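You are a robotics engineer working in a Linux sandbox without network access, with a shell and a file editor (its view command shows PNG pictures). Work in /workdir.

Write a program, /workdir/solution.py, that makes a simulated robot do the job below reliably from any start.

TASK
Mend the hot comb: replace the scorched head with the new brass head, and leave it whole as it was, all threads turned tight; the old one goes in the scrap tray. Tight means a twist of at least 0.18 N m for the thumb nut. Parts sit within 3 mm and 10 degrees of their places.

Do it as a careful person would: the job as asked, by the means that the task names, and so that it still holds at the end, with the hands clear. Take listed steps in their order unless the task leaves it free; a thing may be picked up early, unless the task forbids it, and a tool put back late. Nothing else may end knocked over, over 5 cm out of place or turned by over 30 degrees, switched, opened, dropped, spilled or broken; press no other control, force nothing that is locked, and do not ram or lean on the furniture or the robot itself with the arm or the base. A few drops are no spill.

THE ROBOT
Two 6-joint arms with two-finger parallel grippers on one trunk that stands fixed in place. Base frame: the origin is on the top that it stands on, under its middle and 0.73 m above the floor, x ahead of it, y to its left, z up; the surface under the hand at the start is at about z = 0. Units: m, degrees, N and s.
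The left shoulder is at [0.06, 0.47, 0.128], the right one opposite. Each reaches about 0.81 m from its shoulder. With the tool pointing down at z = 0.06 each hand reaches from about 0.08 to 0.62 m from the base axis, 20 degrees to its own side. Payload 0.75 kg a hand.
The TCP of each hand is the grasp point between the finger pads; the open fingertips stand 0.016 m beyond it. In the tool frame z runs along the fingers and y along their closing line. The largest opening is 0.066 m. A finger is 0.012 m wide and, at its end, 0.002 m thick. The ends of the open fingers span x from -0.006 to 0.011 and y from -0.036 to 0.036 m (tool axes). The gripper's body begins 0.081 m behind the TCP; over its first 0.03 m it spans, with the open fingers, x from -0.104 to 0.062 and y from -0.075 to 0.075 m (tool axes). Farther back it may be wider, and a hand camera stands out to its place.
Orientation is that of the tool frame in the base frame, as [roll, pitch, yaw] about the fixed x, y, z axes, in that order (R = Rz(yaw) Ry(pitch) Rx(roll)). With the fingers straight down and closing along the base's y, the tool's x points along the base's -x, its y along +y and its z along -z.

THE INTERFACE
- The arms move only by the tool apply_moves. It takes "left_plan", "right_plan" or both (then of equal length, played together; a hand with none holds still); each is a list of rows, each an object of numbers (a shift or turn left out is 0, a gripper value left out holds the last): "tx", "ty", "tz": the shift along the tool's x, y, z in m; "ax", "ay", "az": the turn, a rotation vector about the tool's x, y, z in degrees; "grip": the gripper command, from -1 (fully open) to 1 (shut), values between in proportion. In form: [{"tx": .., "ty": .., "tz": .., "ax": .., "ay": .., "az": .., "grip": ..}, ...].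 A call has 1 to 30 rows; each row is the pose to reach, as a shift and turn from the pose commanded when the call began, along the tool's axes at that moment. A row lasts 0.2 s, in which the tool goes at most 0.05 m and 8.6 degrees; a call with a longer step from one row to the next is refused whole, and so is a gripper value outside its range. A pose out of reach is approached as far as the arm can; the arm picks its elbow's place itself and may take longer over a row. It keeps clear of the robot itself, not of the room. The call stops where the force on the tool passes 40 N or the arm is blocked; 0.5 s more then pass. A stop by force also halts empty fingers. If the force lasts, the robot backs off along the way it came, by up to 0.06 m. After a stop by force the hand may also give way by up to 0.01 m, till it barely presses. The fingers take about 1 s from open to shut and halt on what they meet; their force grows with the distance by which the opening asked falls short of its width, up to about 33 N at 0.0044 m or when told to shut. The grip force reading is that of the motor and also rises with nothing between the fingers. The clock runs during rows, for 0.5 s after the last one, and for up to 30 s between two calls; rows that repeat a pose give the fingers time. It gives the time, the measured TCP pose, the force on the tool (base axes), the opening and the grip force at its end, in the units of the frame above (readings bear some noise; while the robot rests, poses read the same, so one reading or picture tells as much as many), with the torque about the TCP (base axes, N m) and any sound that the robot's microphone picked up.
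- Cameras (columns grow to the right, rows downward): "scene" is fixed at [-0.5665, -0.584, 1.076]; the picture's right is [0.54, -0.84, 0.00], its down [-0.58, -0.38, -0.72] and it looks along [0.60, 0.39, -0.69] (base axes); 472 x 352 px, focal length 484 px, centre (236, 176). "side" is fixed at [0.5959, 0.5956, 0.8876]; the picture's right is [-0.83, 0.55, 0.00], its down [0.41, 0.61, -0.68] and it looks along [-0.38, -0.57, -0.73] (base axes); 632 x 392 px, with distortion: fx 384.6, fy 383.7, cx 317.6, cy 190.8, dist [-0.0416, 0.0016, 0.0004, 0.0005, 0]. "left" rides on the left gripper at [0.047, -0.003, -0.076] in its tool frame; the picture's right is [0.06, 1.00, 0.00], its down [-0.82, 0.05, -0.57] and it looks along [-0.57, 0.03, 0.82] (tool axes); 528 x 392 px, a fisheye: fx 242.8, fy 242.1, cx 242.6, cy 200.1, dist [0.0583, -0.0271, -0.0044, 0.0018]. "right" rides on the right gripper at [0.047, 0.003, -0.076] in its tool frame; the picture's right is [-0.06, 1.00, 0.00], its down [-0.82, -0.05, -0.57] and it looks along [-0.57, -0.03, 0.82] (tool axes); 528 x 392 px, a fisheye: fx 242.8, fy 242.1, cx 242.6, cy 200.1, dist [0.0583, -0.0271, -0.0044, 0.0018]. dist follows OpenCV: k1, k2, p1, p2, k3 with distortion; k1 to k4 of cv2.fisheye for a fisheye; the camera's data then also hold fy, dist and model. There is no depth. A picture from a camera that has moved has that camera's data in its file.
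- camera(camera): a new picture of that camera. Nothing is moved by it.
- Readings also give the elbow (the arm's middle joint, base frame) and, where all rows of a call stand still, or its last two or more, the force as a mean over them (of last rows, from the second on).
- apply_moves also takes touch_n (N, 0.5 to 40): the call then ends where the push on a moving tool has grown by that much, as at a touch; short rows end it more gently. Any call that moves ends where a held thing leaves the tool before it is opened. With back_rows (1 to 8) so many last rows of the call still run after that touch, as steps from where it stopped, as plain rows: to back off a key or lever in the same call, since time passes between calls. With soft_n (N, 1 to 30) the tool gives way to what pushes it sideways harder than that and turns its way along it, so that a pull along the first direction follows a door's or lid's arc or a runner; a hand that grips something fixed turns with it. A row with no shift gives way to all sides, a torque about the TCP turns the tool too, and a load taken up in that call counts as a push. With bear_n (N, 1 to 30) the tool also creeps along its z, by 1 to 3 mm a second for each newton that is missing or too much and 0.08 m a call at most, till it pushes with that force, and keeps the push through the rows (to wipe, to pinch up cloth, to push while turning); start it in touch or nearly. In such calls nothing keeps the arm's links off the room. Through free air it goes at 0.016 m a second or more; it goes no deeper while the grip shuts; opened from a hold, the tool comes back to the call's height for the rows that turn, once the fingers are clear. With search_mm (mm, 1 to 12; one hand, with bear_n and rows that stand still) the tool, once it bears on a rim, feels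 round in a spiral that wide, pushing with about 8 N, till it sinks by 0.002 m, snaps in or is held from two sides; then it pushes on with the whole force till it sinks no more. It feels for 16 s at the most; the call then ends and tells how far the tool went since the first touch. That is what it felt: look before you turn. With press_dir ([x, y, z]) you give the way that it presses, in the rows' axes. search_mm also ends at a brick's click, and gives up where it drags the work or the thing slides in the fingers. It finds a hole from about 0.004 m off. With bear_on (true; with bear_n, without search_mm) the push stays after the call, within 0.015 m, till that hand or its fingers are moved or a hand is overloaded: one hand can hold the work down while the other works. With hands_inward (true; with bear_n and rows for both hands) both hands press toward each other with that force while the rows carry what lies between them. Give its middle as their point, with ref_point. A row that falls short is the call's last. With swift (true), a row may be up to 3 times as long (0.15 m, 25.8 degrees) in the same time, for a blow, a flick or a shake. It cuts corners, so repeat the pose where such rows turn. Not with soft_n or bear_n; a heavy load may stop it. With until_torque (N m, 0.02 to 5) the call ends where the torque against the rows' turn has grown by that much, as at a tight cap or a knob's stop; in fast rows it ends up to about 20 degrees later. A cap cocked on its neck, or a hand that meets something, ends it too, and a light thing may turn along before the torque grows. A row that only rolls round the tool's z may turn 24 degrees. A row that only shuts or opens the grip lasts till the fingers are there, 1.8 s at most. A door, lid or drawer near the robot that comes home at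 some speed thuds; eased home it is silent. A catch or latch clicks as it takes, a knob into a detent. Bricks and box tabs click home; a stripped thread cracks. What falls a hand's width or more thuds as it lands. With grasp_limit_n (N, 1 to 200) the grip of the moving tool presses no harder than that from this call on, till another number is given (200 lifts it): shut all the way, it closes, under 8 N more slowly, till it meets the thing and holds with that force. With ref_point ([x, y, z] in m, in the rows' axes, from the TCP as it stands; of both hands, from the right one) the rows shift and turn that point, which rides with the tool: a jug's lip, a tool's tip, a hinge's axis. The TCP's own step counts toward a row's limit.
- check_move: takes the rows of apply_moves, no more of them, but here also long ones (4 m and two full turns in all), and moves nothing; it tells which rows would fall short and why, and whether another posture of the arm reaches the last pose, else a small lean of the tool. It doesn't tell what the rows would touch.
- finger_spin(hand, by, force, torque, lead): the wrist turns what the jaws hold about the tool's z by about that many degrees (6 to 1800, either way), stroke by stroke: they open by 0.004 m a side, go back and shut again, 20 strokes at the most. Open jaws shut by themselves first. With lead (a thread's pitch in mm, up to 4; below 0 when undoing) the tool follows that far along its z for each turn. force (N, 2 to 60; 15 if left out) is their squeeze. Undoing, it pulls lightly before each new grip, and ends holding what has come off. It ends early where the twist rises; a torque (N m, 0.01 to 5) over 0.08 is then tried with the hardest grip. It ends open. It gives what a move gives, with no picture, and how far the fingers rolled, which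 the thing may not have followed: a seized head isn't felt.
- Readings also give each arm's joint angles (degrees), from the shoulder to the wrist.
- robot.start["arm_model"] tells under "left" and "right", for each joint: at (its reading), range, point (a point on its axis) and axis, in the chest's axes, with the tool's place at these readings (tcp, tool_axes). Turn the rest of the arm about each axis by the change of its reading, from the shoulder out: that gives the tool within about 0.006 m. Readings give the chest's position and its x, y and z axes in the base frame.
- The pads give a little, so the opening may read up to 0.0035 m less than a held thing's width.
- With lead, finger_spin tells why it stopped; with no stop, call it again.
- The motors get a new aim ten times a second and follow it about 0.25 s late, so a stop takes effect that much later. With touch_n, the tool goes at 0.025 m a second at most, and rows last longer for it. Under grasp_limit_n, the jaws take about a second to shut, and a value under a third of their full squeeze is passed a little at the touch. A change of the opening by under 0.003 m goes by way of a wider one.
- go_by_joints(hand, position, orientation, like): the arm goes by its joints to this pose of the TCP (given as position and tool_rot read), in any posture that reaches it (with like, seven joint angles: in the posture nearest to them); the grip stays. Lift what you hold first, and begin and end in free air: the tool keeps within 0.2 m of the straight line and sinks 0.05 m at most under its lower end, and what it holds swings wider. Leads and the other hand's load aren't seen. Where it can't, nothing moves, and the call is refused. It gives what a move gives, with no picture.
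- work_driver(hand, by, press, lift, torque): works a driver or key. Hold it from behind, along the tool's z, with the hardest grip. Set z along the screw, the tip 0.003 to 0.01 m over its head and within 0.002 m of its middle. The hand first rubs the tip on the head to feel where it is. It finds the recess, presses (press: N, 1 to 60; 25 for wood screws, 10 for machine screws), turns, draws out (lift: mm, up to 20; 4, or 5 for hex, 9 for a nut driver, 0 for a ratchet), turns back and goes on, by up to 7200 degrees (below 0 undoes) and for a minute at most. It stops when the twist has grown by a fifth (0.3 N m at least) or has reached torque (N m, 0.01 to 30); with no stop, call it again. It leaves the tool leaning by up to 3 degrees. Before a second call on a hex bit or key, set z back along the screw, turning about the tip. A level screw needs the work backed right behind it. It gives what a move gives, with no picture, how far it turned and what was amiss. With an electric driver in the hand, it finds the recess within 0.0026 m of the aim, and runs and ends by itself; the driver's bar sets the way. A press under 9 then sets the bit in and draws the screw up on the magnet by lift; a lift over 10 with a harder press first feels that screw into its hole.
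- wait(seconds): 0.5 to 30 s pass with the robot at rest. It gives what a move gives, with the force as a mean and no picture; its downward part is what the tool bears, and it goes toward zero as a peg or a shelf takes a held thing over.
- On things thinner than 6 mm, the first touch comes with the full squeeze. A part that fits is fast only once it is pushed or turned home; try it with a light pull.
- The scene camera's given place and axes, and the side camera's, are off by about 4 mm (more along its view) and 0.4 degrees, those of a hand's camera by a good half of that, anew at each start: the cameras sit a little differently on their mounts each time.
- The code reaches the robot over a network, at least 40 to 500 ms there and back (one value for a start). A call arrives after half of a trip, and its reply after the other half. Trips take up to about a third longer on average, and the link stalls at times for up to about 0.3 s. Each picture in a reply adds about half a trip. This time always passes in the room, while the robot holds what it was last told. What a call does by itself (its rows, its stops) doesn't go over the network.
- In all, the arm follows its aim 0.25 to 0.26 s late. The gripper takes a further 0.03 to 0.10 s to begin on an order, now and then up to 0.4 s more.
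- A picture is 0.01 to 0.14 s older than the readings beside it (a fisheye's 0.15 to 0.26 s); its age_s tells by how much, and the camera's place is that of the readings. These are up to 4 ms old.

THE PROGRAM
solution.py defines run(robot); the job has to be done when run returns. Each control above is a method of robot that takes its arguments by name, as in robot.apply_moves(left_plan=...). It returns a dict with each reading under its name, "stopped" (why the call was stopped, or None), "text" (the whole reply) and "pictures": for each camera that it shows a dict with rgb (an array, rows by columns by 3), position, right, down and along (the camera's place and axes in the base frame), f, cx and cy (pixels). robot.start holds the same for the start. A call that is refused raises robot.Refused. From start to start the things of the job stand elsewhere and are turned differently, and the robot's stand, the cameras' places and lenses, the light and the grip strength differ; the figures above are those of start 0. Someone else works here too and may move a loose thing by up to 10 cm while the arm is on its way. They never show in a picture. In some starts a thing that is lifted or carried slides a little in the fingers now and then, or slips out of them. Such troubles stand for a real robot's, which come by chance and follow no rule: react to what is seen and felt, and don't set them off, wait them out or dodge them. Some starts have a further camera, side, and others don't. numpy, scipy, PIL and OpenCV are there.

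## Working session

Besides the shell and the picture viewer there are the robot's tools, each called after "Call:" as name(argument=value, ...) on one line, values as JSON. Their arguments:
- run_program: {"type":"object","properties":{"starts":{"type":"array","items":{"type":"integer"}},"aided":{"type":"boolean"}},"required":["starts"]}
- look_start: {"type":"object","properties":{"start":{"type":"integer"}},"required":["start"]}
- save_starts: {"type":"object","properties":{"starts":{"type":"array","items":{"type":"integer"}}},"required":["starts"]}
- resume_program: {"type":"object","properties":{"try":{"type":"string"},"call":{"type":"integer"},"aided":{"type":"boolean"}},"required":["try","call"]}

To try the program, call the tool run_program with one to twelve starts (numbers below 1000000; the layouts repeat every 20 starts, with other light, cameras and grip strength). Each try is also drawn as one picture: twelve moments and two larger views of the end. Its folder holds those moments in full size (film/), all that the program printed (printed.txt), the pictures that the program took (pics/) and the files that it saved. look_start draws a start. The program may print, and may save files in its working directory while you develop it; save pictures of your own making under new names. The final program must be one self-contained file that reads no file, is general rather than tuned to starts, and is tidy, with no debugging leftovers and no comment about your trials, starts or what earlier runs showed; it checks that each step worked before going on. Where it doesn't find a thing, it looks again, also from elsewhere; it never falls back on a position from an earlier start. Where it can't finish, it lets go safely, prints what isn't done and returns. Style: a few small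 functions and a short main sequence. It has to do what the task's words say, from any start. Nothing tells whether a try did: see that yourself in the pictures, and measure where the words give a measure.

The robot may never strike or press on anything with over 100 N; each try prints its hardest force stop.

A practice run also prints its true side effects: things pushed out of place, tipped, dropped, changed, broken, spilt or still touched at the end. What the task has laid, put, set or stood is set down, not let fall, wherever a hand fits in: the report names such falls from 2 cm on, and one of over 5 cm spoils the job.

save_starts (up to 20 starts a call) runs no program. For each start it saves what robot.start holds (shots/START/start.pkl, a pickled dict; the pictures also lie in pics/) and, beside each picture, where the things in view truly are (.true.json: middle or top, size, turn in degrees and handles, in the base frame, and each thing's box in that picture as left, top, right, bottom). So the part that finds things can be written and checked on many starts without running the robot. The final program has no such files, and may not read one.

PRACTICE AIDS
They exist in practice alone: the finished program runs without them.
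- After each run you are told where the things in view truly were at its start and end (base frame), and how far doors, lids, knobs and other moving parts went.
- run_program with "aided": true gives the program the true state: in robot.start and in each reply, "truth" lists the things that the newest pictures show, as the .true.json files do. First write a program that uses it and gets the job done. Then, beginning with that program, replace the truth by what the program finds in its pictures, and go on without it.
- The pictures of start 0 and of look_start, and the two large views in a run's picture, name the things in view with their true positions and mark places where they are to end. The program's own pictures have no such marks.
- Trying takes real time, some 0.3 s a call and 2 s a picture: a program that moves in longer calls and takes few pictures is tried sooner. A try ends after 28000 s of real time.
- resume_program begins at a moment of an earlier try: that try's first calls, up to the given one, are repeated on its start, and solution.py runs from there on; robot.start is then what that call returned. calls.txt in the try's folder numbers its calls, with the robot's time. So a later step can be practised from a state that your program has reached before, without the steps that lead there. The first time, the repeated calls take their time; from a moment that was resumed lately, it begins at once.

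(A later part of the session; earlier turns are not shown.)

```bash
cd /workdir/runs; awk -F'[][]' '$2>=195 && $2<=330' 022_start120/log.txt | cut -c1-250 | grep -v ' roll ' | head -90
```

```text
[198]   see brass head 0.75 |x| 0.2 at [ 340.2 -249.9    9.3] yaw -60.0 dhand [ 0.2  0.3 -0.5  0.  -0.  -0. ]
     opt inf     opt inf     opt 43.1     opt inf     opt 14.4     opt inf     opt inf[198] PLAN brass head right w 44.8 pick [ 315.6 -279.3   15.1] lean -30 hd 30 goal [ 280. -160.   72.] lean 60 hd 18 DETOUR
[200]   see brass head 0.95 |x| 0.6 at [ 340.2 -250.1    9.2] yaw -60.1 dhand [ 0.4 -0.6  0.   0.1 -0.1 -0.1]
[203]   see brass head 0.90 |x| 0.6 at [ 340.2 -250.2    9.2] yaw -60.1 dhand [ 0.1 -0.2  0.3 -0.   0.  -0.1]
[207]   approach [-0.2 -0.2 -0.4 -0.1 -0.2  0.4]  t 393.6 p [ 316.  -279.5   15.3] w 64.1 F [8.2, 4.4, 5.3] M [-0.29, 0.06, 0.07]  
[208]   shut ()  t 395.3 p [ 316.4 -281.6   14.8] w 43.9 F [3.9, 0.3, 4.9] M [-0.2, -0.02, 0.04]  
[211]   load 0.82/0.82/0.82 slip [ 0.5 -0.2 -0.1 -0.4  0.  -0.3] in comb [217.2 190.8  39.3  80.1  39.4  22.2] mid [ 309.8 -282.5   36.6] truth [ 295 -289   36] y-61.0 t89
[212] MISHAP ('the brass head slipped out of the fingers',) 
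[218]   see comb 0.79 |x| 0.8 at [185.3  -5.3   0.4] yaw -100.2 dhand [ 1.3 -1.1 -0.7 -0.1 -0.1  0.1]
[218]   on rod brass head None col 0.73 truth [ 309 -294    7] y-78.0 t90
[221]   see comb 0.79 |x| 1.3 at [185.5  -5.3   0.4] yaw -100.2 dhand [ 1.3  2.5 -1.1  0.3 -0.2 -0. ]
[221]   on rod brass head None col 0.73 truth [ 309 -294    7] y-78.0 t90
[227] find brass head 2 True [ 355.5 -265.6    9.3] [ 323.1 -286.2    6.6] truth [ 309 -294    7] y-78.0 t90
     opt inf     opt inf     opt 43.3     opt inf     opt 14.5     opt inf     opt inf[227] PLAN brass head right w 44.8 pick [ 323.1 -286.3   15.2] lean -30 hd 12 goal [ 310. -190.   72.] lean 60 hd -27 DETOUR
[230]   see brass head 0.91 |x| 0.6 at [ 355.6 -266.4    9.2] yaw -77.5 dhand [ 1.2 -0.6  0.3 -0.1  0.1 -0.1]
[233]   see brass head 0.94 |x| 0.6 at [ 355.5 -266.5    9.2] yaw -77.5 dhand [-0.1 -0.2  0.  -0.   0.  -0.1]
[237]   approach [-0.3 -0.3 -0.5  0.   0.2  0.5]  t 449.1 p [ 323.7 -287.4   15.4] w 65.8 F [8.6, 3.0, 6.7] M [-0.33, 0.16, 0.08]  
[238]   shut ()  t 450.8 p [ 323.3 -287.8   15.3] w 43.9 F [1.9, 0.8, 5.1] M [-0.17, -0.15, 0.09]  
[241]   load 0.82/0.82/0.82 slip [ 0.1 -0.1 -0.4 -0.3 -0.3 -0.5] in comb [230.9 207.4  39.9  84.8  26.6   8.6] mid [ 316.6 -290.    36.9] truth [ 303 -297   36] y-78.0 t89
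[244]   load 0.90/0.91/0.91 slip [ 0.1 -0.2 -0.4 -0.3 -0.2 -0.5] in comb [159.1 156.9  39.1   0.8   0.4  -5. ] mid [ 307.9 -202.9   74.4] truth [ 295 -210   75] y-105.0 t179
[248]   approach [-0.4 -0.3  0.1 -0.3 -0.  -0.1]  t 466.8 p [ 299.4 -199.5   43.2] w 43.9 F [-1.0, 1.4, 1.7] M [-0.17, -0.01, -0.2]  
[249]   press (4,) {'rows': 8} t 469.1 p [ 300.3 -199.7   35. ] w 43.9 F [-2.5, -4.3, 7.4] M [0.14, 0.11, 0.08]  
[253]   see brass head 0.97 |x| 0.6 at [ 310.2 -190.8   -0. ] yaw -104.5 dhand [ 0.2 -1.3 -0.1  0.1  0.3  0.1]
     opt 8.2[253] PLAN brass head right w 18.5 pick [ 309.5 -193.4   33.2] lean 30 hd 76 goal [185.7  -6.  135.4] lean 30 hd 80 direct
[257]   see brass head 0.79 |x| 0.5 at [ 310.4 -191.7    0. ] yaw -104.2 dhand [0.5 1.2 0.9 0.1 0.2 0.2]
[260]   see brass head 0.75 |x| 0.4 at [ 310.3 -191.9    0. ] yaw -104.1 dhand [ 0.   0.   0.2  0.   0.1 -0. ]
[264]   approach [ 0.7  0.4 -0.  -0.   0.  -0.2]  t 492.6 p [ 309.1 -195.    32.9] w 43.0 F [-2.5, -2.6, 0.5] M [0.02, 0.14, 0.02]  
[265]   shut ()  t 493.8 p [ 309.1 -195.4   32.5] w 17.5 F [-4.2, -2.7, 0.7] M [0.05, -0.14, -0.13]  
[268]   load 0.60/0.60/0.60 slip [ 0.5 -0.  -0.4 -0.   0.3  0.2] in comb [166.  152.4  30.7  -0.5  -1.4  -3.9] mid [ 303.8 -207.8   66.4] truth [ 293 -212   67] y-105.0 t179
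[270]   load 0.64/0.65/0.64 slip [ 0.5  0.1  0.  -0.2  0.6  0. ] in comb [  3.4  -0.5 255.5   0.9   0.1   0.1] mid [182.  -22.6 291.8] truth [172 -29 292] y-101.0 t179
[270]   see comb 0.77 |x| 0.7 at [185.7  -5.    0.3] yaw -100.1 dhand [ 2.   0.  -1.1  0.  -0.3  0.1]
[272]   load 0.61/0.61/0.61 slip [ 0.4  0.1  0.1 -0.1  0.2  0.1] in comb [ -1.4 -24.3 251.2   0.3   0.3  -0. ] mid [159.8 -13.8 287.5] truth [150 -21 286] y-101.0 t179
[272]   see comb 0.73 |x| 1.6 at [185.8  -5.    0.3] yaw -100.1 dhand [ 0.6  0.3 -0.9  0.  -0.1 -0. ]
[274]   load 0.61/0.62/0.63 slip [ 0.7  0.1 -0.2 -0.1  0.5  0.1] in comb [ -0.5  24.3 252.6  -0.   -0.3  -0.1] mid [207.6 -22.8 288.9] truth [197 -30 287] y-101.0 t180
[274]   see comb 0.73 |x| 1.0 at [185.8  -5.    0.3] yaw -100.1 dhand [-0.5  0.3  0.  -0.   0.  -0.1]
[278]   approach [-0.1 -0.2  0.6  0.   0.   0.1]  t 512.3 p [185.9  -7.7 282.2] w 17.5 F [1.9, 8.4, 0.4] M [0.23, -0.01, 0.0]  
[279]   load 0.60/0.60/0.60 slip [ 0.4  0.1  0.1 -0.2  0.3  0. ] in comb [ -0.9   0.1 248.5  -0.    0.2  -0. ] mid [183.9 -18.5 284.7] truth [174 -26 283] y-101.0 t180
[279]   see comb 0.71 |x| 0.6 at [185.8  -5.    0.3] yaw -100.1 dhand [-0.4 -0.1  0.3  0.   0.1  0. ]
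[282]   approach [-0.2  0.3 -0.  -0.   0.   0.1]  t 516.5 p [185.4  -8.2 272.8] w 17.5 F [3.1, 8.2, 1.7] M [-0.23, 0.08, 0.04]  
[283]   load 0.61/0.61/0.61 slip [ 0.5  0.1  0.  -0.2  0.5  0. ] in comb [  0.   -0.3 239.1  -0.1  -0.2  -0.1] mid [183.4 -19.  275.5] truth [173 -26 274] y-101.0 t180
[283]   see comb 0.70 |x| 0.5 at [185.8  -4.9   0.3] yaw -100.1 dhand [-0.3 -0.   0.1  0.   0.   0. ]
[285]   approach [-0.1  0.2 -3.   0.2 -0.3 -0. ]  t 519.9 p [185.2  -9.7 268.8] w 17.5 F [2.9, 6.0, 1.9] M [-0.05, 0.08, 0.01]  
[286]   load 0.61/0.61/0.61 slip [ 0.5  0.1  0.  -0.2  0.5  0. ] in comb [  1.3  -0.1 235.1   0.2   0.3  -0.1] mid [183.2 -20.6 271.3] truth [173 -27 270] y-101.0 t179
[286]   see comb 0.75 |x| 0.5 at [185.8  -4.9   0.3] yaw -100.1 dhand [ 0.2 -0.1 -0.1  0.  -0.   0.1]
[287]   press (5,) {'rows': 8} t 523.3 p [184.6 -10.2 244.7] w 17.5 F [3.3, 6.3, 2.3] M [-0.27, 0.13, 0.02]  
[288]   load 0.61/0.61/0.60 slip [ 0.6  0.1 -0.1 -0.1  0.4  0.1] in comb [  2.1  -0.5 211.    0.2   0.3  -0.4] mid [182.5 -21.2 247.2] truth [172 -28 246] y-101.0 t179
[288]   see comb 0.71 |x| 0.5 at [185.8  -5.    0.3] yaw -100.1 dhand [ 0.2 -0.1 -0.  -0.  -0.   0. ]
[289]   press (8,) {'rows': 8} t 526.8 p [184.3 -10.3 220.7] w 17.5 F [3.4, 6.9, 2.1] M [-0.21, 0.07, 0.04]  
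[290]   load 0.62/0.63/0.61 slip [ 0.7 -0.1  0.1  0.3 -2.8  0.4] in comb [  0.7  -0.4 186.9   0.6   4.1  -0.9] mid [182.1 -22.1 222.1] truth [172 -28 222] y-101.0 t179
[290]   see comb 0.71 |x| 0.6 at [185.8  -5.1   0.3] yaw -100.1 dhand [ 0.2  0.   0.2  0.   0.  -0. ]
[291]   press (8,) {'rows': 8} t 530.2 p [184.3 -10.4 208.1] w 17.5 F [3.3, 5.2, 4.9] M [-0.4, 0.09, 0.05]  
[292]   load 0.61/0.62/0.62 slip [ 0.7 -0.1  0.   0.1 -2.2  0.2] in comb [  0.6  -0.3 174.4   0.7   4.2  -0.6] mid [182.1 -22.1 209.6] truth [172 -28 210] y-101.0 t179
[292]   see comb 0.66 |x| 0.4 at [185.8  -5.2   0.3] yaw -100.1 dhand [-0.1  0.1  0.1  0.   0.  -0. ]
[293]   press (8,) {'rows': 8} t 533.6 p [184.3 -10.4 199.4] w 17.5 F [5.1, 5.7, 4.1] M [-0.37, 0.05, 0.09]  
[294]   load 0.62/0.64/0.64 slip [ 1.2 -0.1 -0.5 -0.  -0.3  0. ] in comb [  1.7  -0.2 165.8   0.7   2.8  -0.6] mid [182.1 -22.4 201.4] truth [172 -28 201] y-101.0 t179
[294]   see comb 0.63 |x| 0.4 at [185.8  -5.2   0.3] yaw -100.1 dhand [-0.1  0.1  0.   0.   0.   0. ]
[295]   press (8,) {'rows': 8} t 536.9 p [184.2 -10.8 188. ] w 17.5 F [4.0, 6.0, 6.1] M [-0.29, 0.07, 0.09]  
[296]   load 0.62/0.63/0.63 slip [ 1.3 -0.1 -0.3 -0.1  1.  -0. ] in comb [  2.6  -0.3 154.3   0.6   1.7  -0.6] mid [182.1 -22.5 190.1] truth [172 -28 190] y-101.0 t180
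[296]   see comb 0.64 |x| 0.7 at [185.8  -5.1   0.3] yaw -100.1 dhand [-0.1  0.1 -0.2  0.   0.   0. ]
[297]   press (8,) {'rows': 8} t 540.4 p [184.2 -11.  175.2] w 17.5 F [5.2, 6.0, 5.4] M [-0.29, 0.08, 0.11]  
[298]   load 0.62/0.66/0.64 slip [ 0.8 -0.1  0.1 -0.1 -0.4  0.1] in comb [  1.7  -0.4 141.4   0.4   3.1  -1. ] mid [182.1 -22.4 176.9] truth [172 -28 177] y-101.0 t180
[298]   see comb 0.65 |x| 1.5 at [185.9  -5.    0.3] yaw -100.1 dhand [-0.4  0.2 -0.3  0.   0.  -0. ]
[299]   press (8,) {'rows': 8} t 543.9 p [184.  -11.3 169.3] w 17.5 F [4.4, 0.9, 11.6] M [-0.28, 0.16, 0.04]  
[300]   load 0.63/0.64/0.63 slip [ 1.3 -0.1 -0.1 -0.1 -0.1 -0.1] in comb [  2.7  -0.5 135.4   0.6   3.   -0.9] mid [181.8 -23.2 170.9] truth [172 -28 171] y-101.0 t180
[300]   see comb 0.68 |x| 1.0 at [185.9  -5.    0.3] yaw -100.1 dhand [-0.2 -0.1 -0.1  0.   0.   0. ]
[301]   press (5,) {'rows': 4} t 546.7 p [184.2 -11.5 169.3] w 17.5 F [5.3, 3.7, 3.3] M [0.22, -0.05, 0.05]  
[305]   on rod brass head None col 0.00 truth [172 -28 171] y-102.0 t180
[305] MISHAP ('the brass head is not on its seat',) 
[308]   see comb 0.62 |x| 0.6 at [186.   -5.    0.3] yaw -100.1 dhand [ 0.9 -0.6 -0.4 -0.1 -0.1  0.1]
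[308]   on rod brass head 136.29402183103036 col 0.85 truth [172 -28 171] y-102.0 t180
     opt 5.2[308] PLAN heat guard left w 26.5 pick [ 68.9 232.7  20. ] lean 20 hd -16 goal [186.1  -5.9 207.3] lean 20 hd -100 direct
[313]   see heat guard 0.93 |x| 1.1 at [ 67.4 233.3   0.1] yaw -14.8 dhand [-2.8 -0.5  0.7 -0.  -0.1  1.4]
[316]   see heat guard 0.92 |x| 1.1 at [ 67.4 233.4   0.1] yaw -14.8 dhand [-0.  -0.4  0.6  0.1 -0.1 -0. ]
[320]   approach [0.8 0.3 0.7 0.1 0.1 0.5]  t 579.6 p [ 66.2 234.   19.2] w 50.6 F [-0.6, -0.8, 3.2] M [0.17, -0.04, 0.14]  
[321]   shut ()  t 580.7 p [ 67.  234.5  18.3] w 25.4 F [0.9, -0.6, 2.0] M [-0.12, 0.06, -0.02]  
[324]   load 0.86/0.86/0.86 slip [-1.4 -0.1 -1.4 -0.4 -0.4  1.6] in comb [-220.6 -156.8   28.9    2.     0.9   84.1] mid [ 82.5 235.9  36.4] truth [ 71 227  36] y-17.0 t1
[327]   load 0.89/0.89/0.89 slip [-2.1 -0.2 -0.9  1.1  1.   5.1] in comb [  5.    1.9 240.2  -1.2   2.3  -3.9] mid [184.3 -23.7 245.9] truth [171 -31 244] y-105.0 t3
[327]   see comb 0.81 |x| 1.0 at [186.1  -5.1   0.3] yaw -100.1 dhand [ 1.7  2.2  0.8  0.2 -0.3 -0.1]
[329]   load 0.89/0.89/0.89 slip [-2.1 -0.2 -0.8  0.9  1.1  5.3] in comb [ -1.6  22.7 250.7   0.2  -0.2  -0.7] mid [206.6 -20.7 257. ] truth [195 -29 256] y-102.0 t1
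[329]   see comb 0.75 |x| 1.3 at [186.2  -5.    0.3] yaw -100.2 dhand [ 0.7  0.2  0.4  0.  -0.1 -0.2]
```

```bash
cd /workdir/runs; awk -F'[][]' '$2>=425 && $2<=505' 022_start120/log.txt | cut -c1-230 | head -70
```

```text
[426]   roll (np.float64(-320.10826585638995),)  t 728.6 p [185.8  -4.5 242.2] w 42.0 F [2.1, 8.5, 3.6] M [-0.18, 0.14, 0.04]  
[427]   shut ()  t 729.8 p [190.6  -5.8 241.9] w 24.0 F [3.0, 4.4, 2.7] M [-0.21, -0.13, 0.02]  
[428]   roll (320,) {'until_torque': 0.1} t 734.5 p [188.2  -4.4 241.1] w 24.0 F [-0.8, -3.9, -1.7] M [-0.09, 0.25, 0.07]  
[430]   roll (np.float64(-319.6019332305334),)  t 738.8 p [185.7  -4.3 242.4] w 42.0 F [-0.9, -5.2, -3.6] M [0.12, -0.01, 0.03]  
[431]   shut ()  t 740.0 p [190.4  -6.  243.3] w 24.0 F [3.2, 5.9, 5.5] M [-0.22, 0.03, -0.02]  
[432]   roll (320,) {'until_torque': 0.1} t 745.0 p [188.   -4.7 242.3] w 24.0 F [0.9, -5.0, 0.3] M [-0.2, 0.31, 0.06]  
[434]   roll (np.float64(-320.32992187917523),)  t 749.5 p [185.5  -4.5 243.5] w 42.0 F [0.4, -0.7, 0.6] M [0.01, -0.03, -0.01]  
[435]   shut ()  t 750.7 p [190.7  -5.9 243.6] w 24.0 F [2.1, 3.7, 3.1] M [-0.12, 0.02, 0.0]  
[436]   roll (320,) {'until_torque': 0.1} t 755.2 p [188.4  -4.6 242.7] w 24.0 F [1.9, -2.2, 0.7] M [-0.18, 0.29, 0.06]  
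[438]   roll (np.float64(-320.1602996465382),)  t 759.6 p [184.5  -5.  243.1] w 42.0 F [-0.7, -0.6, -0.2] M [-0.13, 0.06, 0.01]  
[439]   shut ()  t 760.8 p [190.1  -6.5 243.2] w 24.0 F [-0.5, -8.3, -0.2] M [0.17, -0.06, 0.04]  
[440]   roll (320,) {'until_torque': 0.1} t 764.2 p [188.6  -5.3 242.2] w 24.0 F [1.9, 1.0, 0.2] M [-0.31, 0.19, 0.03]  
[442]   roll (np.float64(-319.66443487197864),)  t 768.5 p [185.6  -5.4 243.8] w 42.0 F [-0.9, -0.7, -0.3] M [-0.17, 0.15, 0.02]  
[443]   shut ()  t 769.7 p [190.2  -6.  243.9] w 24.2 F [4.5, 10.2, 11.1] M [-0.29, 0.16, 0.0]  
[444]   roll (320,) {'until_torque': 0.1} t 773.9 p [185.5  -4.4 243.1] w 24.2 F [-3.9, -10.8, -2.8] M [0.4, -0.33, -0.12] stopped in row 14 (right hand): the torque grew by the amount asked; the commanded pose is now the measured
[445]   roll (4,)  t 774.7 p [185.5  -4.4 243.1] w 24.2 F [-1.3, -4.0, 0.1] M [-0.04, 0.12, 0.17]  
[446]   roll (4,)  t 775.5 p [185.8  -4.3 243. ] w 24.2 F [1.8, 5.8, 2.5] M [-0.28, 0.09, 0.24]  
[447]   roll (4,)  t 776.3 p [186.1  -4.3 243. ] w 24.2 F [3.0, 6.5, 2.9] M [-0.19, 0.12, 0.28]  
[448]   roll (4,)  t 777.0 p [186.4  -4.2 243.2] w 24.2 F [2.3, 5.6, 2.7] M [-0.18, 0.08, 0.31]  
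[449]   roll (4,)  t 777.8 p [186.5  -4.  243.2] w 24.0 F [2.8, 6.0, 2.3] M [-0.27, 0.02, 0.36]  
[450]   roll (4,)  t 778.6 p [186.6  -3.9 243.1] w 24.0 F [4.0, 14.0, 9.7] M [-0.22, -0.03, 0.42]  
[452]   roll (np.float64(-149.3999629222968),)  t 782.0 p [182.8  -5.6 242.4] w 65.8 F [-0.4, -0.8, -0.9] M [-0.02, 0.0, 0.02]  
[454]   on rod thumb nut 221.91196016997827 col 0.66 truth [175 -15 229] y-173.0 t0
[454] MISHAP ('the thumb nut is not tight yet',) 
[456]   see comb 0.67 |x| 1.1 at [186.1  -5.2   0.3] yaw -100.3 dhand [-1.2  0.3  0.2  0.1  0.1  0.1]
[458]   roll (-90,)  t 790.2 p [186.6  -6.  250.7] w 65.8 F [-1.4, -6.4, -3.8] M [0.1, 0.0, -0.03]  
[459]   see comb 0.68 |x| 1.9 at [185.9  -5.4   0.3] yaw -100.3 dhand [ 1.7 -0.4 -0.8 -0.1 -0.2 -0.2]
[460]   roll (180,)  t 793.1 p [188.5  -1.8 250.5] w 65.8 F [-2.4, -9.1, -5.2] M [0.25, 0.03, -0.01]  
[461]   see comb 0.60 |x| 1.3 at [186.   -5.4   0.3] yaw -100.3 dhand [ 0.3  0.5 -0.2  0.  -0.  -0. ]
[462]   roll (-90,)  t 795.0 p [185.8  -3.1 251.8] w 65.8 F [0.7, -2.0, 1.0] M [-0.21, 0.12, -0.01]  
[463]   see comb 0.60 |x| 1.5 at [186.   -5.4   0.3] yaw -100.3 dhand [-0.6  0.1  0.1  0.   0.1  0.2]
[467]   approach [-0.1 -0.1  2.7 -0.1  0.7 -0.2]  t 799.6 p [186.4  -6.4 240.1] w 65.8 F [-1.2, -2.2, -2.3] M [0.14, -0.1, -0.02]  
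[469]   roll (np.float64(-168.60824962073397),)  t 802.9 p [190.   -7.5 242.2] w 41.8 F [1.5, 5.8, 4.4] M [-0.18, 0.1, 0.01]  
[471]   approach [ 0.   0.7  1.  -0.1 -0.  -0.2]  t 804.9 p [186.9  -6.7 241.8] w 41.8 F [-0.4, -3.8, -3.7] M [0.25, -0.02, 0.03]  
[472]   shut ()  t 806.0 p [189.1  -7.6 241.8] w 25.2 F [3.8, 9.6, 4.9] M [-0.16, 0.14, -0.01]  
[473]   roll (320,) {'until_torque': 0.1} t 806.9 p [189.5  -6.8 242. ] w 24.2 F [-0.3, 2.9, 2.0] M [0.08, -0.07, -0.23] stopped in row 2 (right hand): the torque grew by the amount asked; the commanded pose is now the measured on
[474]   roll (4,)  t 807.6 p [189.5  -6.8 242. ] w 24.0 F [4.7, 13.5, 11.5] M [-0.3, 0.12, 0.38]  
[476]   roll (np.float64(155.26013962838388),)  t 811.0 p [185.8  -7.5 241.6] w 65.5 F [-2.1, -5.8, -3.9] M [0.19, -0.1, 0.0]  
[478]   on rod thumb nut 223.10913453425593 col 0.67 truth [175 -15 229] y176.0 t0
[478] MISHAP ('the thumb nut is not tight yet',) 
[480]   see comb 0.64 |x| 1.3 at [186.   -5.4   0.3] yaw -100.3 dhand [-0.6 -0.5 -0.3 -0.   0.1  0. ]
[482]   roll (-90,)  t 819.1 p [184.7  -8.1 252. ] w 65.5 F [0.0, -1.1, 1.2] M [-0.19, 0.1, 0.04]  
[483]   see comb 0.64 |x| 1.4 at [186.   -5.4   0.3] yaw -100.3 dhand [-0.4  0.3 -0.3 -0.   0.1 -0. ]
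[484]   roll (180,)  t 822.0 p [185.8  -4.3 252.1] w 65.5 F [-0.6, -2.5, -0.8] M [-0.06, 0.05, 0.02]  
[485]   see comb 0.61 |x| 1.2 at [186.   -5.4   0.3] yaw -100.3 dhand [ 0.3 -0.1  0.3 -0.  -0.   0. ]
[486]   roll (-90,)  t 823.9 p [183.6  -5.2 251.8] w 65.5 F [-1.8, -7.9, -4.0] M [0.22, -0.05, 0.03]  
[487]   see comb 0.56 |x| 1.3 at [186.   -5.4   0.3] yaw -100.3 dhand [ 0.3 -0.  -0.2  0.  -0.   0.1]
[492]   approach [ 0.8 -0.3  0.1 -0.   0.7 -0. ]  t 829.4 p [186.3  -7.3 242.7] w 65.5 F [-1.4, -5.2, -5.1] M [0.25, -0.02, 0.02]  
[494]   roll (np.float64(-168.37062014320145),)  t 832.8 p [190.5  -8.  245.6] w 41.5 F [0.6, 3.6, 3.7] M [-0.15, 0.01, -0.01]  
[496]   approach [-0.3 -0.7  1.7 -0.1 -0.2 -0.5]  t 834.8 p [185.5  -6.3 241.1] w 41.5 F [2.6, 8.9, 4.7] M [-0.25, 0.02, 0.0]  
[497]   shut ()  t 835.8 p [189.   -7.4 241.1] w 24.0 F [3.1, 9.0, 4.5] M [-0.2, 0.07, -0.09]  
[498]   roll (320,) {'until_torque': 0.1} t 836.6 p [192.2  -3.1 241. ] w 23.5 F [0.6, 7.2, -1.9] M [-0.14, 0.0, -0.57] stopped in row 2 (right hand): the torque grew by the amount asked; the commanded pose is now the measured one
[499]   roll (4,)  t 837.4 p [192.2  -3.  241. ] w 23.5 F [0.5, 2.6, -2.1] M [0.27, -0.39, -0.01]  
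[500]   roll (4,)  t 838.2 p [192.   -3.6 240.9] w 23.5 F [3.4, 12.2, 1.7] M [0.32, -0.17, 0.35]  
[501]   roll (4,)  t 839.0 p [191.9  -3.9 240.9] w 23.5 F [4.0, 6.5, 0.0] M [0.27, -0.08, 0.52]  
[503]   roll (np.float64(146.68316083267467),)  t 842.4 p [187.   -6.5 240. ] w 66.0 F [0.6, 2.9, 1.1] M [-0.07, 0.01, -0.03]  
[505]   on rod thumb nut 223.00546705728502 col 0.66 truth [175 -15 229] y174.0 t0
[505] MISHAP ('the thumb nut is not tight yet',) 
```

```bash
cd /workdir/runs; echo 125; awk -F'[][]' '$2>=105 && $2<=140' 022_start125/log.txt | cut -c1-220 | grep -v ' roll ' | head -30; echo 130;  awk -F'[][]' '$2>=85 && $2<=108 || $2>=315 && $2<=355' 022_start130/log.txt | cut -c1-220 | grep -v ' roll ' | head -50
```

```text
125
[106]   approach [ 0.6  0.4  0.3 -0.1  0.  -0.1]  t 236.7 p [  62.9 -247.7   29.6] w 24.7 F [-0.5, 1.4, 3.8] M [-0.15, -0.13, -0.11]  
[107]   press (4,) {'rows': 8} t 238.9 p [  62.5 -247.8   21. ] w 24.7 F [-0.1, 0.3, 3.1] M [-0.19, -0.1, -0.14]  
[111]   see thumb nut 0.56 |x| 1.0 at [  67.5 -248.8   -0. ] yaw 165.1 dhand [ 3.4  0.  -1.1  0.1 -0.1 -0.1]
     opt 5.3[111] PLAN heat guard right w 26.5 pick [243.5 -85.6 226.8] lean 30 hd 80 goal [ 340. -340.    0.] lean 30 hd 75 direct
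[115]   see comb 0.65 |x| 0.6 at [245.  -82.4   0.2] yaw -100.0 dhand [-0.   1.   0.3  0.2  0.   0.2]
[118]   see comb 0.63 |x| 0.8 at [245.  -82.5   0.2] yaw -100.0 dhand [ 0.4 -0.2  0.2 -0.  -0.  -0.1]
[122]   approach [ 0.5 -0.4  0.9  0.1 -0.4 -0. ]  t 262.7 p [243.9 -85.6 225.8] w 50.7 F [0.0, 1.1, 4.2] M [-0.22, 0.03, 0.05]  
[123]   shut ()  t 263.9 p [245.5 -85.7 225.1] w 25.5 F [0.4, 0.2, 5.2] M [-0.2, -0.04, 0.01]  
[125] MISHAP ('the heat guard slipped out of the fingers',) 
[131]   see comb 0.74 |x| 1.1 at [245.  -82.5   0.1] yaw -100.0 dhand [-0.2 -0.5 -1.2 -0.  -0.  -0.2]
[131]   on rod heat guard None col 0.69 truth [-173  -99    6] y24.0 t0
[134]   see comb 0.68 |x| 0.5 at [245.  -82.5   0.1] yaw -100.0 dhand [-0.8  0.   0.4  0.   0.1  0. ]
[134]   on rod heat guard None col 0.69 truth [-173  -99    6] y24.0 t0
130
[86]   see comb 0.62 |x| 0.9 at [137.2 -48.    0.3] yaw -100.5 dhand [-0.4 -0.6  0.2 -0.1  0.1 -0. ]
[89]   see comb 0.60 |x| 0.6 at [137.2 -47.9   0.3] yaw -100.5 dhand [ 0.3  0.1 -0.3 -0.  -0.  -0. ]
[93]   approach [-0.2  0.1  0.3  0.  -0.   0.2]  t 217.8 p [136.6 -51.3 246.2] w 49.9 F [0.0, -0.6, 2.9] M [-0.2, 0.04, 0.01]  
[94]   shut ()  t 219.1 p [139.  -50.7 246.4] w 25.7 F [1.0, 2.2, 5.3] M [-0.24, 0.0, -0.04]  
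[97]   load 0.45/0.54/0.54 slip [-0.6 -0.1  2.7 -0.3 -0.8 -1.8] in comb [ -1.5   1.4 248.3   0.8   0.5   1.7] mid [138.6 -47.8 258.6] truth [139 -51 260] y-138.0 t0
[101]   load 0.51/0.50/0.49 slip [-0.6 -0.1  3.  -0.3 -1.7 -1.7] in comb [239.1 -23.9  31.2   0.6   0.9 -94.5] mid [  70.  -278.8   40.5] truth [  72 -278   43] y144.0 t1
[105]   approach [ 0.6  0.9 -0.2 -0.1  0.1  0.3]  t 238.2 p [  65.5 -277.8   30.5] w 24.2 F [-0.9, 0.7, 3.4] M [-0.25, -0.11, -0.1]  
[106]   press (4,) {'rows': 8} t 240.5 p [  66.  -277.6   24.3] w 24.2 F [-0.8, 1.3, 3.3] M [-0.16, -0.11, -0.09]  
[317]   approach [-1.3  1.   0.3 -0.2  0.1 -0. ]  t 572.4 p [137.2 -48.7 242.4] w 65.9 F [-0.2, 3.9, 3.1] M [-0.26, -0.02, -0.01]  
[323]   approach [-1.   1.  -0.8 -0.3 -0.9 -0.2]  t 580.0 p [138.4 -51.5 243.6] w 42.1 F [-0.1, 0.0, -3.9] M [0.21, -0.08, 0.04]  
[324]   shut ()  t 581.2 p [137.  -50.9 243.5] w 25.7 F [-0.2, 3.5, -0.4] M [0.05, 0.07, 0.01]  
[329]   approach [-0.1 -0.   0.6  0.   0.1 -0.1]  t 591.8 p [137.9 -50.2 242.1] w 41.7 F [2.0, 6.0, 2.9] M [-0.27, -0.04, -0.04]  
[330]   shut ()  t 593.3 p [137.4 -50.  242.1] w 5.5 F [-0.8, 2.6, 0.5] M [-0.02, -0.08, -0.04]  
[330] MISHAP ('the fingers missed the thumb nut',) 
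[337]   see comb 0.55 |x| 1.0 at [138.  -48.9   0.3] yaw -100.5 dhand [-0.1  0.2 -0.   0.   0.   0. ]
[340]   see comb 0.51 |x| 1.5 at [137.9 -49.    0.3] yaw -100.5 dhand [ 0.1 -0.6 -0.5 -0.1 -0.1  0.2]
[342]   see comb 0.53 |x| 1.3 at [138.  -49.    0.3] yaw -100.5 dhand [-0.2  0.4 -0.  -0.   0.  -0.3]
[344]   see comb 0.50 |x| 0.5 at [138.  -49.    0.3] yaw -100.5 dhand [ 0.1  0.1 -0.1  0.  -0.   0.1]
[347]   approach [-1.2 -0.1  0.7 -0.1  0.2  0.1]  t 621.6 p [138.4 -49.  242. ] w 65.9 F [1.1, 4.3, 3.3] M [-0.2, 0.08, 0.02]  
[352]   approach [-0.   0.7  0.8 -0.2 -0.5 -0.1]  t 628.0 p [138.6 -50.5 242. ] w 41.7 F [0.7, 8.4, 1.2] M [0.24, -0.09, 0.0]  
[353]   shut ()  t 629.5 p [137.2 -50.2 242.1] w 5.5 F [2.1, 11.2, -0.2] M [-0.3, 0.03, 0.0]  
[353] MISHAP ('the fingers missed the thumb nut',) 
```

```bash
cd /workdir/runs; echo 132;  awk -F'[][]' '$2>=103 && $2<=135 || $2>=230 && $2<=260' 022_start132/log.txt | cut -c1-220 | grep -v ' roll ' | head -40; echo 128; awk -F'[][]' '$2>=195 && $2<=235' 022_start128/log.txt | cut -c1-260 | head -30
```

```text
132
[104]   see thumb nut 0.55 |x| 0.6 at [  10.  -219.6   -0. ] yaw -14.8 dhand [ 2.  -1.7 -0.7 -0.1 -0.1  0.1]
     opt 4.8[104] PLAN heat guard right w 26.5 pick [167.2 -88.2 227. ] lean 30 hd 80 goal [ 250. -340.    0.] lean 30 hd 120 direct
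[107]   see comb 0.66 |x| 0.4 at [167.7 -84.1   0.3] yaw -100.4 dhand [-0.5  0.2  0.5  0.   0.1  0. ]
[110]   see comb 0.63 |x| 0.7 at [167.7 -84.2   0.3] yaw -100.4 dhand [ 0.3 -0.2  0.1 -0.   0.   0. ]
[114]   approach [ 0.4  1.2 -0.8 -0.  -0.  -0.3]  t 286.0 p [165.9 -88.6 227.5] w 50.6 F [0.6, 1.6, 3.3] M [-0.26, 0.16, 0.0]  
[115]   shut ()  t 287.5 p [167.6 -89.4 227.4] w 25.3 F [1.6, 2.1, 3.8] M [-0.26, 0.08, 0.02]  
[118]   load 0.66/0.66/0.66 slip [-1.2  0.   1.3 -0.2  0.2  0.3] in comb [ -0.2  -1.1 249.7  -0.4  -1.   -0.1] mid [164.5 -97.6 256.2] truth [171 -98 256] y-101.0 t1
[121]   load 0.65/0.64/0.64 slip [-1.5 -0.   1.6  0.  -0.3  0.4] in comb [232.5 126.6  32.4  -0.2   0.2  40.3] mid [ 256.7 -346.8   37. ] truth [ 262 -347   37] y-60.0 t0
[125]   approach [ 0.5 -1.3 -0.8  0.2  0.5 -0.1]  t 307.7 p [ 253.9 -344.    27.8] w 25.3 F [0.7, -0.7, 3.3] M [0.03, 0.2, 0.18]  
[126]   press (4,) {'rows': 8} t 310.2 p [ 253.9 -343.6   20.9] w 25.3 F [-1.4, -2.3, 11.9] M [-0.06, 0.1, 0.1]  
[130]   see heat guard 0.82 |x| 1.0 at [ 251.2 -341.1    0.1] yaw -60.1 dhand [ 1.2 -1.2  1.   0.   0.2 -0.1]
     opt 8.0[130] PLAN scorched head left w 18.5 pick [168.6 -80.4 167.8] lean 40 hd -100 goal [225.1 170.7   3.8] lean 40 hd -100 direct
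[230]   see heat guard 0.00 |x| 0.0 at [ 251.  -340.8    0. ] yaw -60.2 dhand [ 0. -0.  0. -0.  0. -0.]
[237] find heat guard 2 True [ 201.  -403.9    0. ] [ 206.2 -415.4    6.1] truth [ 213 -415    6] y-66.0 t0
     opt 5.7[237] PLAN heat guard right w 26.5 pick [ 202.9 -408.1   19.1] lean 40 hd 114 goal [167.7 -85.4 207.3] lean 40 hd 80 direct
[240]   see heat guard 0.75 |x| 0.6 at [ 201.5 -404.5    0. ] yaw -66.7 dhand [ 0.6  0.6  0.5  0.1  0.2 -0.8]
[243]   see heat guard 0.73 |x| 0.4 at [ 201.7 -404.7    0. ] yaw -66.6 dhand [ 0.   0.   0.1 -0.1  0.1  0.1]
[245]   approach [ -0.5   4.2 -41.   -0.6  -0.8   0.3]  t 548.9 p [ 210.  -434.5   50.7] w 50.6 F [0.6, 1.8, -6.1] M [-0.17, -0.21, -0.17]  
[246]   shut ()  t 550.7 p [ 210.3 -434.9   50.9] w 0.0 F [-1.5, 0.3, -4.6] M [0.04, -0.03, -0.07]  
[246] MISHAP ('the fingers missed the heat guard',) 
     opt 5.4[249] PLAN heat guard right w 26.5 pick [ 203.5 -408.9   19.1] lean 40 hd 113 goal [167.8 -85.5 207.2] lean 40 hd 80 direct
[251]   see heat guard 0.77 |x| 0.4 at [ 201.8 -405.1    0. ] yaw -66.5 dhand [ 0.4 -0.1  0.2 -0.   0.1  0.1]
[254]   see heat guard 0.72 |x| 0.5 at [ 201.8 -405.2    0. ] yaw -66.5 dhand [-0.1 -0.1  0.1 -0.1  0.1  0. ]
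[256]   approach [ -1.2   2.6 -39.7   0.1  -0.5   0.3]  t 565.6 p [ 211.1 -433.    50.2] w 49.9 F [-0.1, 0.3, -5.5] M [-0.09, -0.17, -0.12]  
[257]   shut ()  t 567.3 p [ 211.2 -433.3   51.2] w 0.0 F [-1.9, 1.0, -4.0] M [-0.22, -0.16, -0.07]  
[257] MISHAP ('the fingers missed the heat guard',) 
     opt 5.4[260] PLAN heat guard right w 26.5 pick [ 203.7 -409.4   19.1] lean 40 hd 113 goal [167.7 -85.5 207.2] lean 40 hd 80 direct
128
[196]   approach [ 0.2 -0.9 -0.7  0.2  1.  -0.1]  t 441.4 p [ 137.9 -119.5  272.9] w 17.6 F [-0.3, 1.3, -3.4] M [-0.15, -0.1, 0.04]  
[197]   load 0.80/0.80/0.79 slip [ 1.2 -0.1 -0.   0.4 -1.   0.7] in comb [ -1.2  -0.9 239.3  -0.1   0.9  -0.3] mid [ 134.8 -136.   275.2] truth [ 136 -134  274] y-100.0 t2
[197]   see comb 0.72 |x| 0.5 at [ 135.7 -122.3    0.1] yaw -100.1 dhand [ 0.3  0.1  0.1  0.  -0.1  0. ]
[199]   approach [ 0.2 -1.3 -0.1  0.1 -0.   0.1]  t 445.5 p [ 137.3 -119.6  266. ] w 17.6 F [3.0, -17.0, 4.2] M [0.21, -0.03, 0.01]  
[200]   load 0.81/0.81/0.80 slip [ 1.2 -0.  -0.   0.4 -0.8  0.7] in comb [ -0.3  -1.3 232.4  -0.    0.2  -0.2] mid [ 134.3 -136.2  268.5] truth [ 136 -134  268] y-100.0 t1
[200]   see comb 0.73 |x| 0.5 at [ 135.7 -122.2    0.1] yaw -100.1 dhand [ 0.2  0.1  0.1  0.  -0.1  0. ]
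[201]   press (5,) {'rows': 8} t 449.5 p [ 137.2 -119.6  251.8] w 17.6 F [3.7, -12.4, 7.0] M [0.24, -0.05, -0.03]  
[202]   load 0.78/0.77/0.77 slip [ 1.2 -0.  -0.   0.4 -0.8  0.7] in comb [  0.4  -1.1 218.4   0.4  -0.9  -0.3] mid [ 134.1 -136.   254.7] truth [ 136 -134  254] y-100.0 t0
[202]   see comb 0.78 |x| 0.4 at [ 135.7 -122.2    0.1] yaw -100.1 dhand [-0.1  0.1  0.2  0.  -0.   0. ]
[203]   press (5,) {'rows': 8} t 453.4 p [ 138.3 -119.2  233.6] w 17.6 F [1.9, -10.4, 2.7] M [0.18, -0.06, -0.04]  
[204]   load 0.77/0.77/0.77 slip [ 1.2 -0.1 -0.   0.4 -0.9  0.5] in comb [ -0.   -0.  200.1   0.3  -1.   -0.1] mid [ 135.2 -135.6  236.4] truth [ 137 -133  236] y-100.0 t0
[204]   see comb 0.69 |x| 0.6 at [ 135.7 -122.2    0.1] yaw -100.1 dhand [ 0.3  0.2  0.4  0.  -0.1  0. ]
[205]   press (8,) {'rows': 8} t 457.4 p [ 138.2 -119.3  210.4] w 17.6 F [1.4, -5.0, 2.7] M [0.2, -0.05, -0.08]  
[206]   load 0.75/0.75/0.75 slip [ 1.1 -0.   0.   0.4 -1.1  0.8] in comb [  0.5   0.4 176.9   0.7  -1.3  -0.4] mid [ 135.1 -135.8  213.3] truth [ 137 -133  213] y-100.0 t0
[206]   see comb 0.57 |x| 0.2 at [ 135.7 -122.2    0.1] yaw -100.1 dhand [ 0.1 -0.   0.1 -0.  -0.   0. ]
[207]   press (8,) {'rows': 8} t 461.5 p [ 138.2 -119.3  188.7] w 17.6 F [1.2, -1.7, 2.8] M [0.19, -0.02, -0.07]  
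[208]   load 0.75/0.75/0.75 slip [ 1.1  0.   0.1  0.3 -0.7  0.9] in comb [  0.7   0.7 155.3   0.8  -1.4  -0.4] mid [ 135.1 -135.9  191.7] truth [ 138 -134  192] y-100.0 t1
[208]   see comb 0.58 |x| 1.2 at [ 135.7 -122.3    0.1] yaw -100.1 dhand [ 0.6  0.1  0.2  0.   0.  -0. ]
[209]   press (8,) {'rows': 8} t 465.5 p [ 137.8 -119.1  167.2] w 17.6 F [1.5, 2.3, 11.9] M [0.37, 0.03, -0.18]  
[210]   load 0.74/0.74/0.74 slip [ 1.6 -0.1 -0.4  0.3  0.5  0.7] in comb [ -0.4   0.2 133.8   0.4  -0.4  -0.2] mid [ 134.8 -135.4  170. ] truth [ 138 -134  171] y-100.0 t0
[210]   see comb 0.66 |x| 1.4 at [ 135.8 -122.4    0.1] yaw -100.1 dhand [ 0.3  0.2 -0.6  0.   0.  -0.1]
[211]   press (5,) {'rows': 4} t 468.8 p [ 137.8 -118.8  167.9] w 17.6 F [1.5, 1.4, 5.8] M [0.21, 0.1, -0.06]  
[215]   on rod brass head 135.4745575801066 col 0.87 truth [ 138 -134  171] y-100.0 t0
     opt 4.7[215] PLAN heat guard right w 26.5 pick [   6.9 -224.1   19.7] lean 30 hd 30 goal [ 137.5 -123.1  207.1] lean 30 hd 80 direct
[219] MISHAP ('stopped in row 15 (right hand): the force on the tool passed its limit at 54 N (the readings are from after the stop); the commanded pose is now the measured one',) 
     opt 4.6[219] PLAN heat guard right w 26.5 pick [   6.9 -224.1   19.7] lean 30 hd 30 goal [ 137.5 -123.1  207.1] lean 30 hd 80 direct
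[221]   see heat guard 0.73 |x| 0.7 at [   9.4 -223.6    0. ] yaw -149.9 dhand [ 0.  -0.2  1.2 -0.3  0.1 -0.1]
[224]   see heat guard 0.73 |x| 0.7 at [   9.9 -223.6    0. ] yaw -149.7 dhand [ 0.1 -0.4  0.4 -0.3 -0.2 -0. ]
[228]   approach [ 1.3 -0.2  0.   0.1  0.  -0.1]  t 505.6 p [   6.8 -225.8   19. ] w 50.6 F [-0.5, -1.1, 3.6] M [-0.11, -0.13, -0.17]  ['stops so far: 1, the hardest at 54 N']
[229]   shut ()  t 507.1 p [   7.6 -225.4   18.8] w 25.4 F [0.7, -1.1, 3.6] M [0.08, 0.1, 0.09]  ['stops so far: 1, the hardest at 54 N']
```

```bash
cd /workdir; cat tmp/tp.py; python tmp/tp.py 022_start125 122 127 | cut -c1-330; awk -F'[][]' '$2>=134 && $2<=150 || $2>=275' runs/022_start125/log.txt | cut -c1-200 | head -24
```

```text
import pickle,numpy as np,sys
np.set_printoptions(precision=1,suppress=True,linewidth=220)
def show(run,a,b):
    T=pickle.load(open(f'runs/{run}/tape.pkl','rb'))
    for i in range(a,b+1):
        n,kw,r=T[i]
        if n!='apply_moves': print(i,n); continue
        side='left' if 'left_plan' in kw else 'right'
        rows=kw[side+'_plan']; l=rows[-1]
        last=np.array([l.get(k,0) for k in ('tx','ty','tz','ax','ay','az')])*[1000,1000,1000,1,1,1]
        if isinstance(r,str): print(i,r); continue
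        print(i,side[0],len(rows),last,l.get('grip',''),{k:v for k,v in kw.items() if not k.endswith('plan') and k!='press_dir'} or '','->',1000*np.array(r[side+'_position']),r[side+'_tool_rot'],'J',np.delete(r[side+'_joint angles'],2),'F',r[side+'_force'],'w',r[side+'_grip_width'],(r['stopped'] or '')[:150])
if __name__=='__main__': show(sys.argv[1],int(sys.argv[2]),int(sys.argv[3]))
122 r 2 [ 0.5  0.   2.9  0.  -0.2  0. ]   -> [242.5 -86.6 224.1] [-176.1, 29.7, -94.1] J [ 60.5  -5.4 102.1  10.6  55.1 -28.3] F [0.0, 1.1, 4.2] w 0.0507 
123 r 1 [0. 0. 0. 0. 0. 0.] 1.0  -> [244.1 -86.7 223.4] [-176.1, 29.7, -94.2] J [ 60.3  -5.3 102.2  10.6  55.  -28.4] F [0.4, 0.2, 5.2] w 0.0255 
124 r 5 [ -9.8  -1.3 -17.2   0.    0.    0.1]   -> [243.4 -89.  233.3] [-176.9, 28.7, -94.8] J [ 60.2  -5.3  99.9  10.3  58.3 -27.5] F [0.1, -3.0, -4.7] w 0.0242 
125 r 5 [-16.2  -1.8 -29.6   0.1   0.    0.1]   -> [241.3 -87.4 265.1] [-177.1, 28.7, -94.5] J [ 60.3  -5.3  93.8  10.1  64.5 -26.7] F [1.7, 2.5, 1.4] w 0.0 stopped in row 5 (right hand): the held thing left the tool; the commanded pose is now the measured one
126 r 1 [0. 0. 0. 0. 0. 0.] 0.3939393939393939  -> [241.  -87.2 265.1] [-177.2, 28.7, -94.5] J [ 60.3  -5.3  93.8  10.2  64.4 -26.7] F [-0.8, -0.8, -0.2] w 0.02 
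127 r 8 [  1.   -1.  -69.4   0.1   0.    0.2]   -> [ 238.  -119.5  317.6] [-177.8, 27.8, -94.9] J [ 57.9  -9.1  87.4  10.6  75.9 -27. ] F [0.0, 1.1, -5.3] w 0.02 
[134]   see comb 0.68 |x| 0.5 at [245.  -82.5   0.1] yaw -100.0 dhand [-0.8  0.   0.4  0.   0.1  0. ]
[134]   on rod heat guard None col 0.69 truth [-173  -99    6] y24.0 t0
[141] find heat guard 2 True [492.2  52.    0. ] [501.5  60.4   6. ] truth [-173  -99    6] y24.0 t0
     opt 8.1[141] PLAN scorched head left w 18.5 pick [245.  -78.5 167.7] lean 40 hd -100 goal [298.5 171.3   4. ] lean 40 hd -85 direct
[146]   see comb 0.63 |x| 2.0 at [244.3 -82.4   0.1] yaw -100.0 dhand [-8.4  0.4 -3.8 -0.2  0.5  0.3]
[149]   see comb 0.64 |x| 1.0 at [244.2 -82.3   0.1] yaw -100.0 dhand [-0.4 -0.4 -0.5 -0.  -0.   0.1]
[275]   press (7,) {'search_mm': 4} t 546.5 p [244.7 -85.7 235. ] w 17.7 F [-0.6, -0.1, -1.9] M [-0.02, -0.09, 0.04] stopped in row 6 (right hand): it sank and bears again, or is held from two sides; 
[276]   load 0.65/0.66/0.64 slip [ 0.1 -0.3 -0.8 -0.7 -2.9 -1.6] in comb [ -1.3   2.8 202.4   0.3   2.8  -1.2] mid [242.6 -97.5 237.8] truth [ 243 -100  236] y-101.0 t177
[276]   see comb 0.65 |x| 0.6 at [243.9 -83.    0.2] yaw -100.0 dhand [ 0.1  0.1 -0.1  0.   0.  -0. ]
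[277]   press (8,) {'rows': 8} t 550.2 p [245.  -85.4 226.4] w 17.7 F [0.5, 1.4, 6.6] M [-0.39, 0.06, 0.09]  
[278]   load 0.65/0.65/0.65 slip [ 0.5 -0.2 -1.  -1.1 -3.3 -1.4] in comb [ -1.8   2.6 193.8  -0.1   3.7  -1.1] mid [242.8 -97.7 229. ] truth [244 -99 228] y-101.0 t178
[278]   see comb 0.67 |x| 0.4 at [243.9 -83.    0.2] yaw -100.0 dhand [-0.1 -0.   0.1 -0.   0.  -0. ]
[279]   press (8,) {'rows': 8} t 553.7 p [245.2 -85.2 216.2] w 17.7 F [-0.1, 1.3, 4.9] M [-0.36, 0.09, 0.08]  
[280]   load 0.62/0.62/0.61 slip [ 0.5 -0.2 -1.2 -1.  -2.5 -1.2] in comb [ -1.7   2.9 183.7   0.    3.2  -1.2] mid [243.1 -97.5 219. ] truth [244 -99 218] y-101.0 t179
[280]   see comb 0.64 |x| 0.6 at [243.9 -83.    0.2] yaw -100.0 dhand [ 0.1  0.  -0.2 -0.  -0.  -0. ]
[281]   press (8,) {'rows': 8} t 557.3 p [245.2 -85.1 195.2] w 17.7 F [-1.7, 1.8, 4.0] M [-0.26, 0.03, 0.06]  
[282]   load 0.61/0.62/0.62 slip [ 0.7 -0.2 -1.6 -0.8 -0.  -1.2] in comb [ -0.4   2.7 162.9  -0.1   0.6  -1.2] mid [243.1 -97.1 198.9] truth [244 -99 197] y-101.0 t179
[282]   see comb 0.57 |x| 1.1 at [243.9 -83.1   0.2] yaw -100.0 dhand [-0.5  0.4  0.3  0.   0.1 -0. ]
[283]   press (8,) {'rows': 8} t 560.9 p [245.2 -85.2 173. ] w 17.7 F [-0.3, 1.2, 4.3] M [-0.26, 0.04, 0.08]  
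[284]   load 0.63/0.63/0.63 slip [ 1.2 -0.3 -0.9 -0.7 -2.4 -1.2] in comb [ -1.    2.8 139.8   0.1   2.8  -1.1] mid [243.  -97.8 175.2] truth [244 -99 176] y-101.0 t179
[284]   see comb 0.56 |x| 1.2 at [244.  -82.8   0.2] yaw -100.0 dhand [-0.6  0.  -0.2  0.   0.1 -0. ]
[285]   press (5,) {'rows': 4} t 563.8 p [245.2 -85.1 168.2] w 17.7 F [-3.7, -5.1, 14.6] M [-0.46, 0.12, 0.1]  
[289]   on rod brass head 135.72415908746493 col 0.56 truth [244 -98 171] y-101.0 t179
     opt inf     opt inf[289] MISHAP ('no hand can get at the heat guard',) 
```

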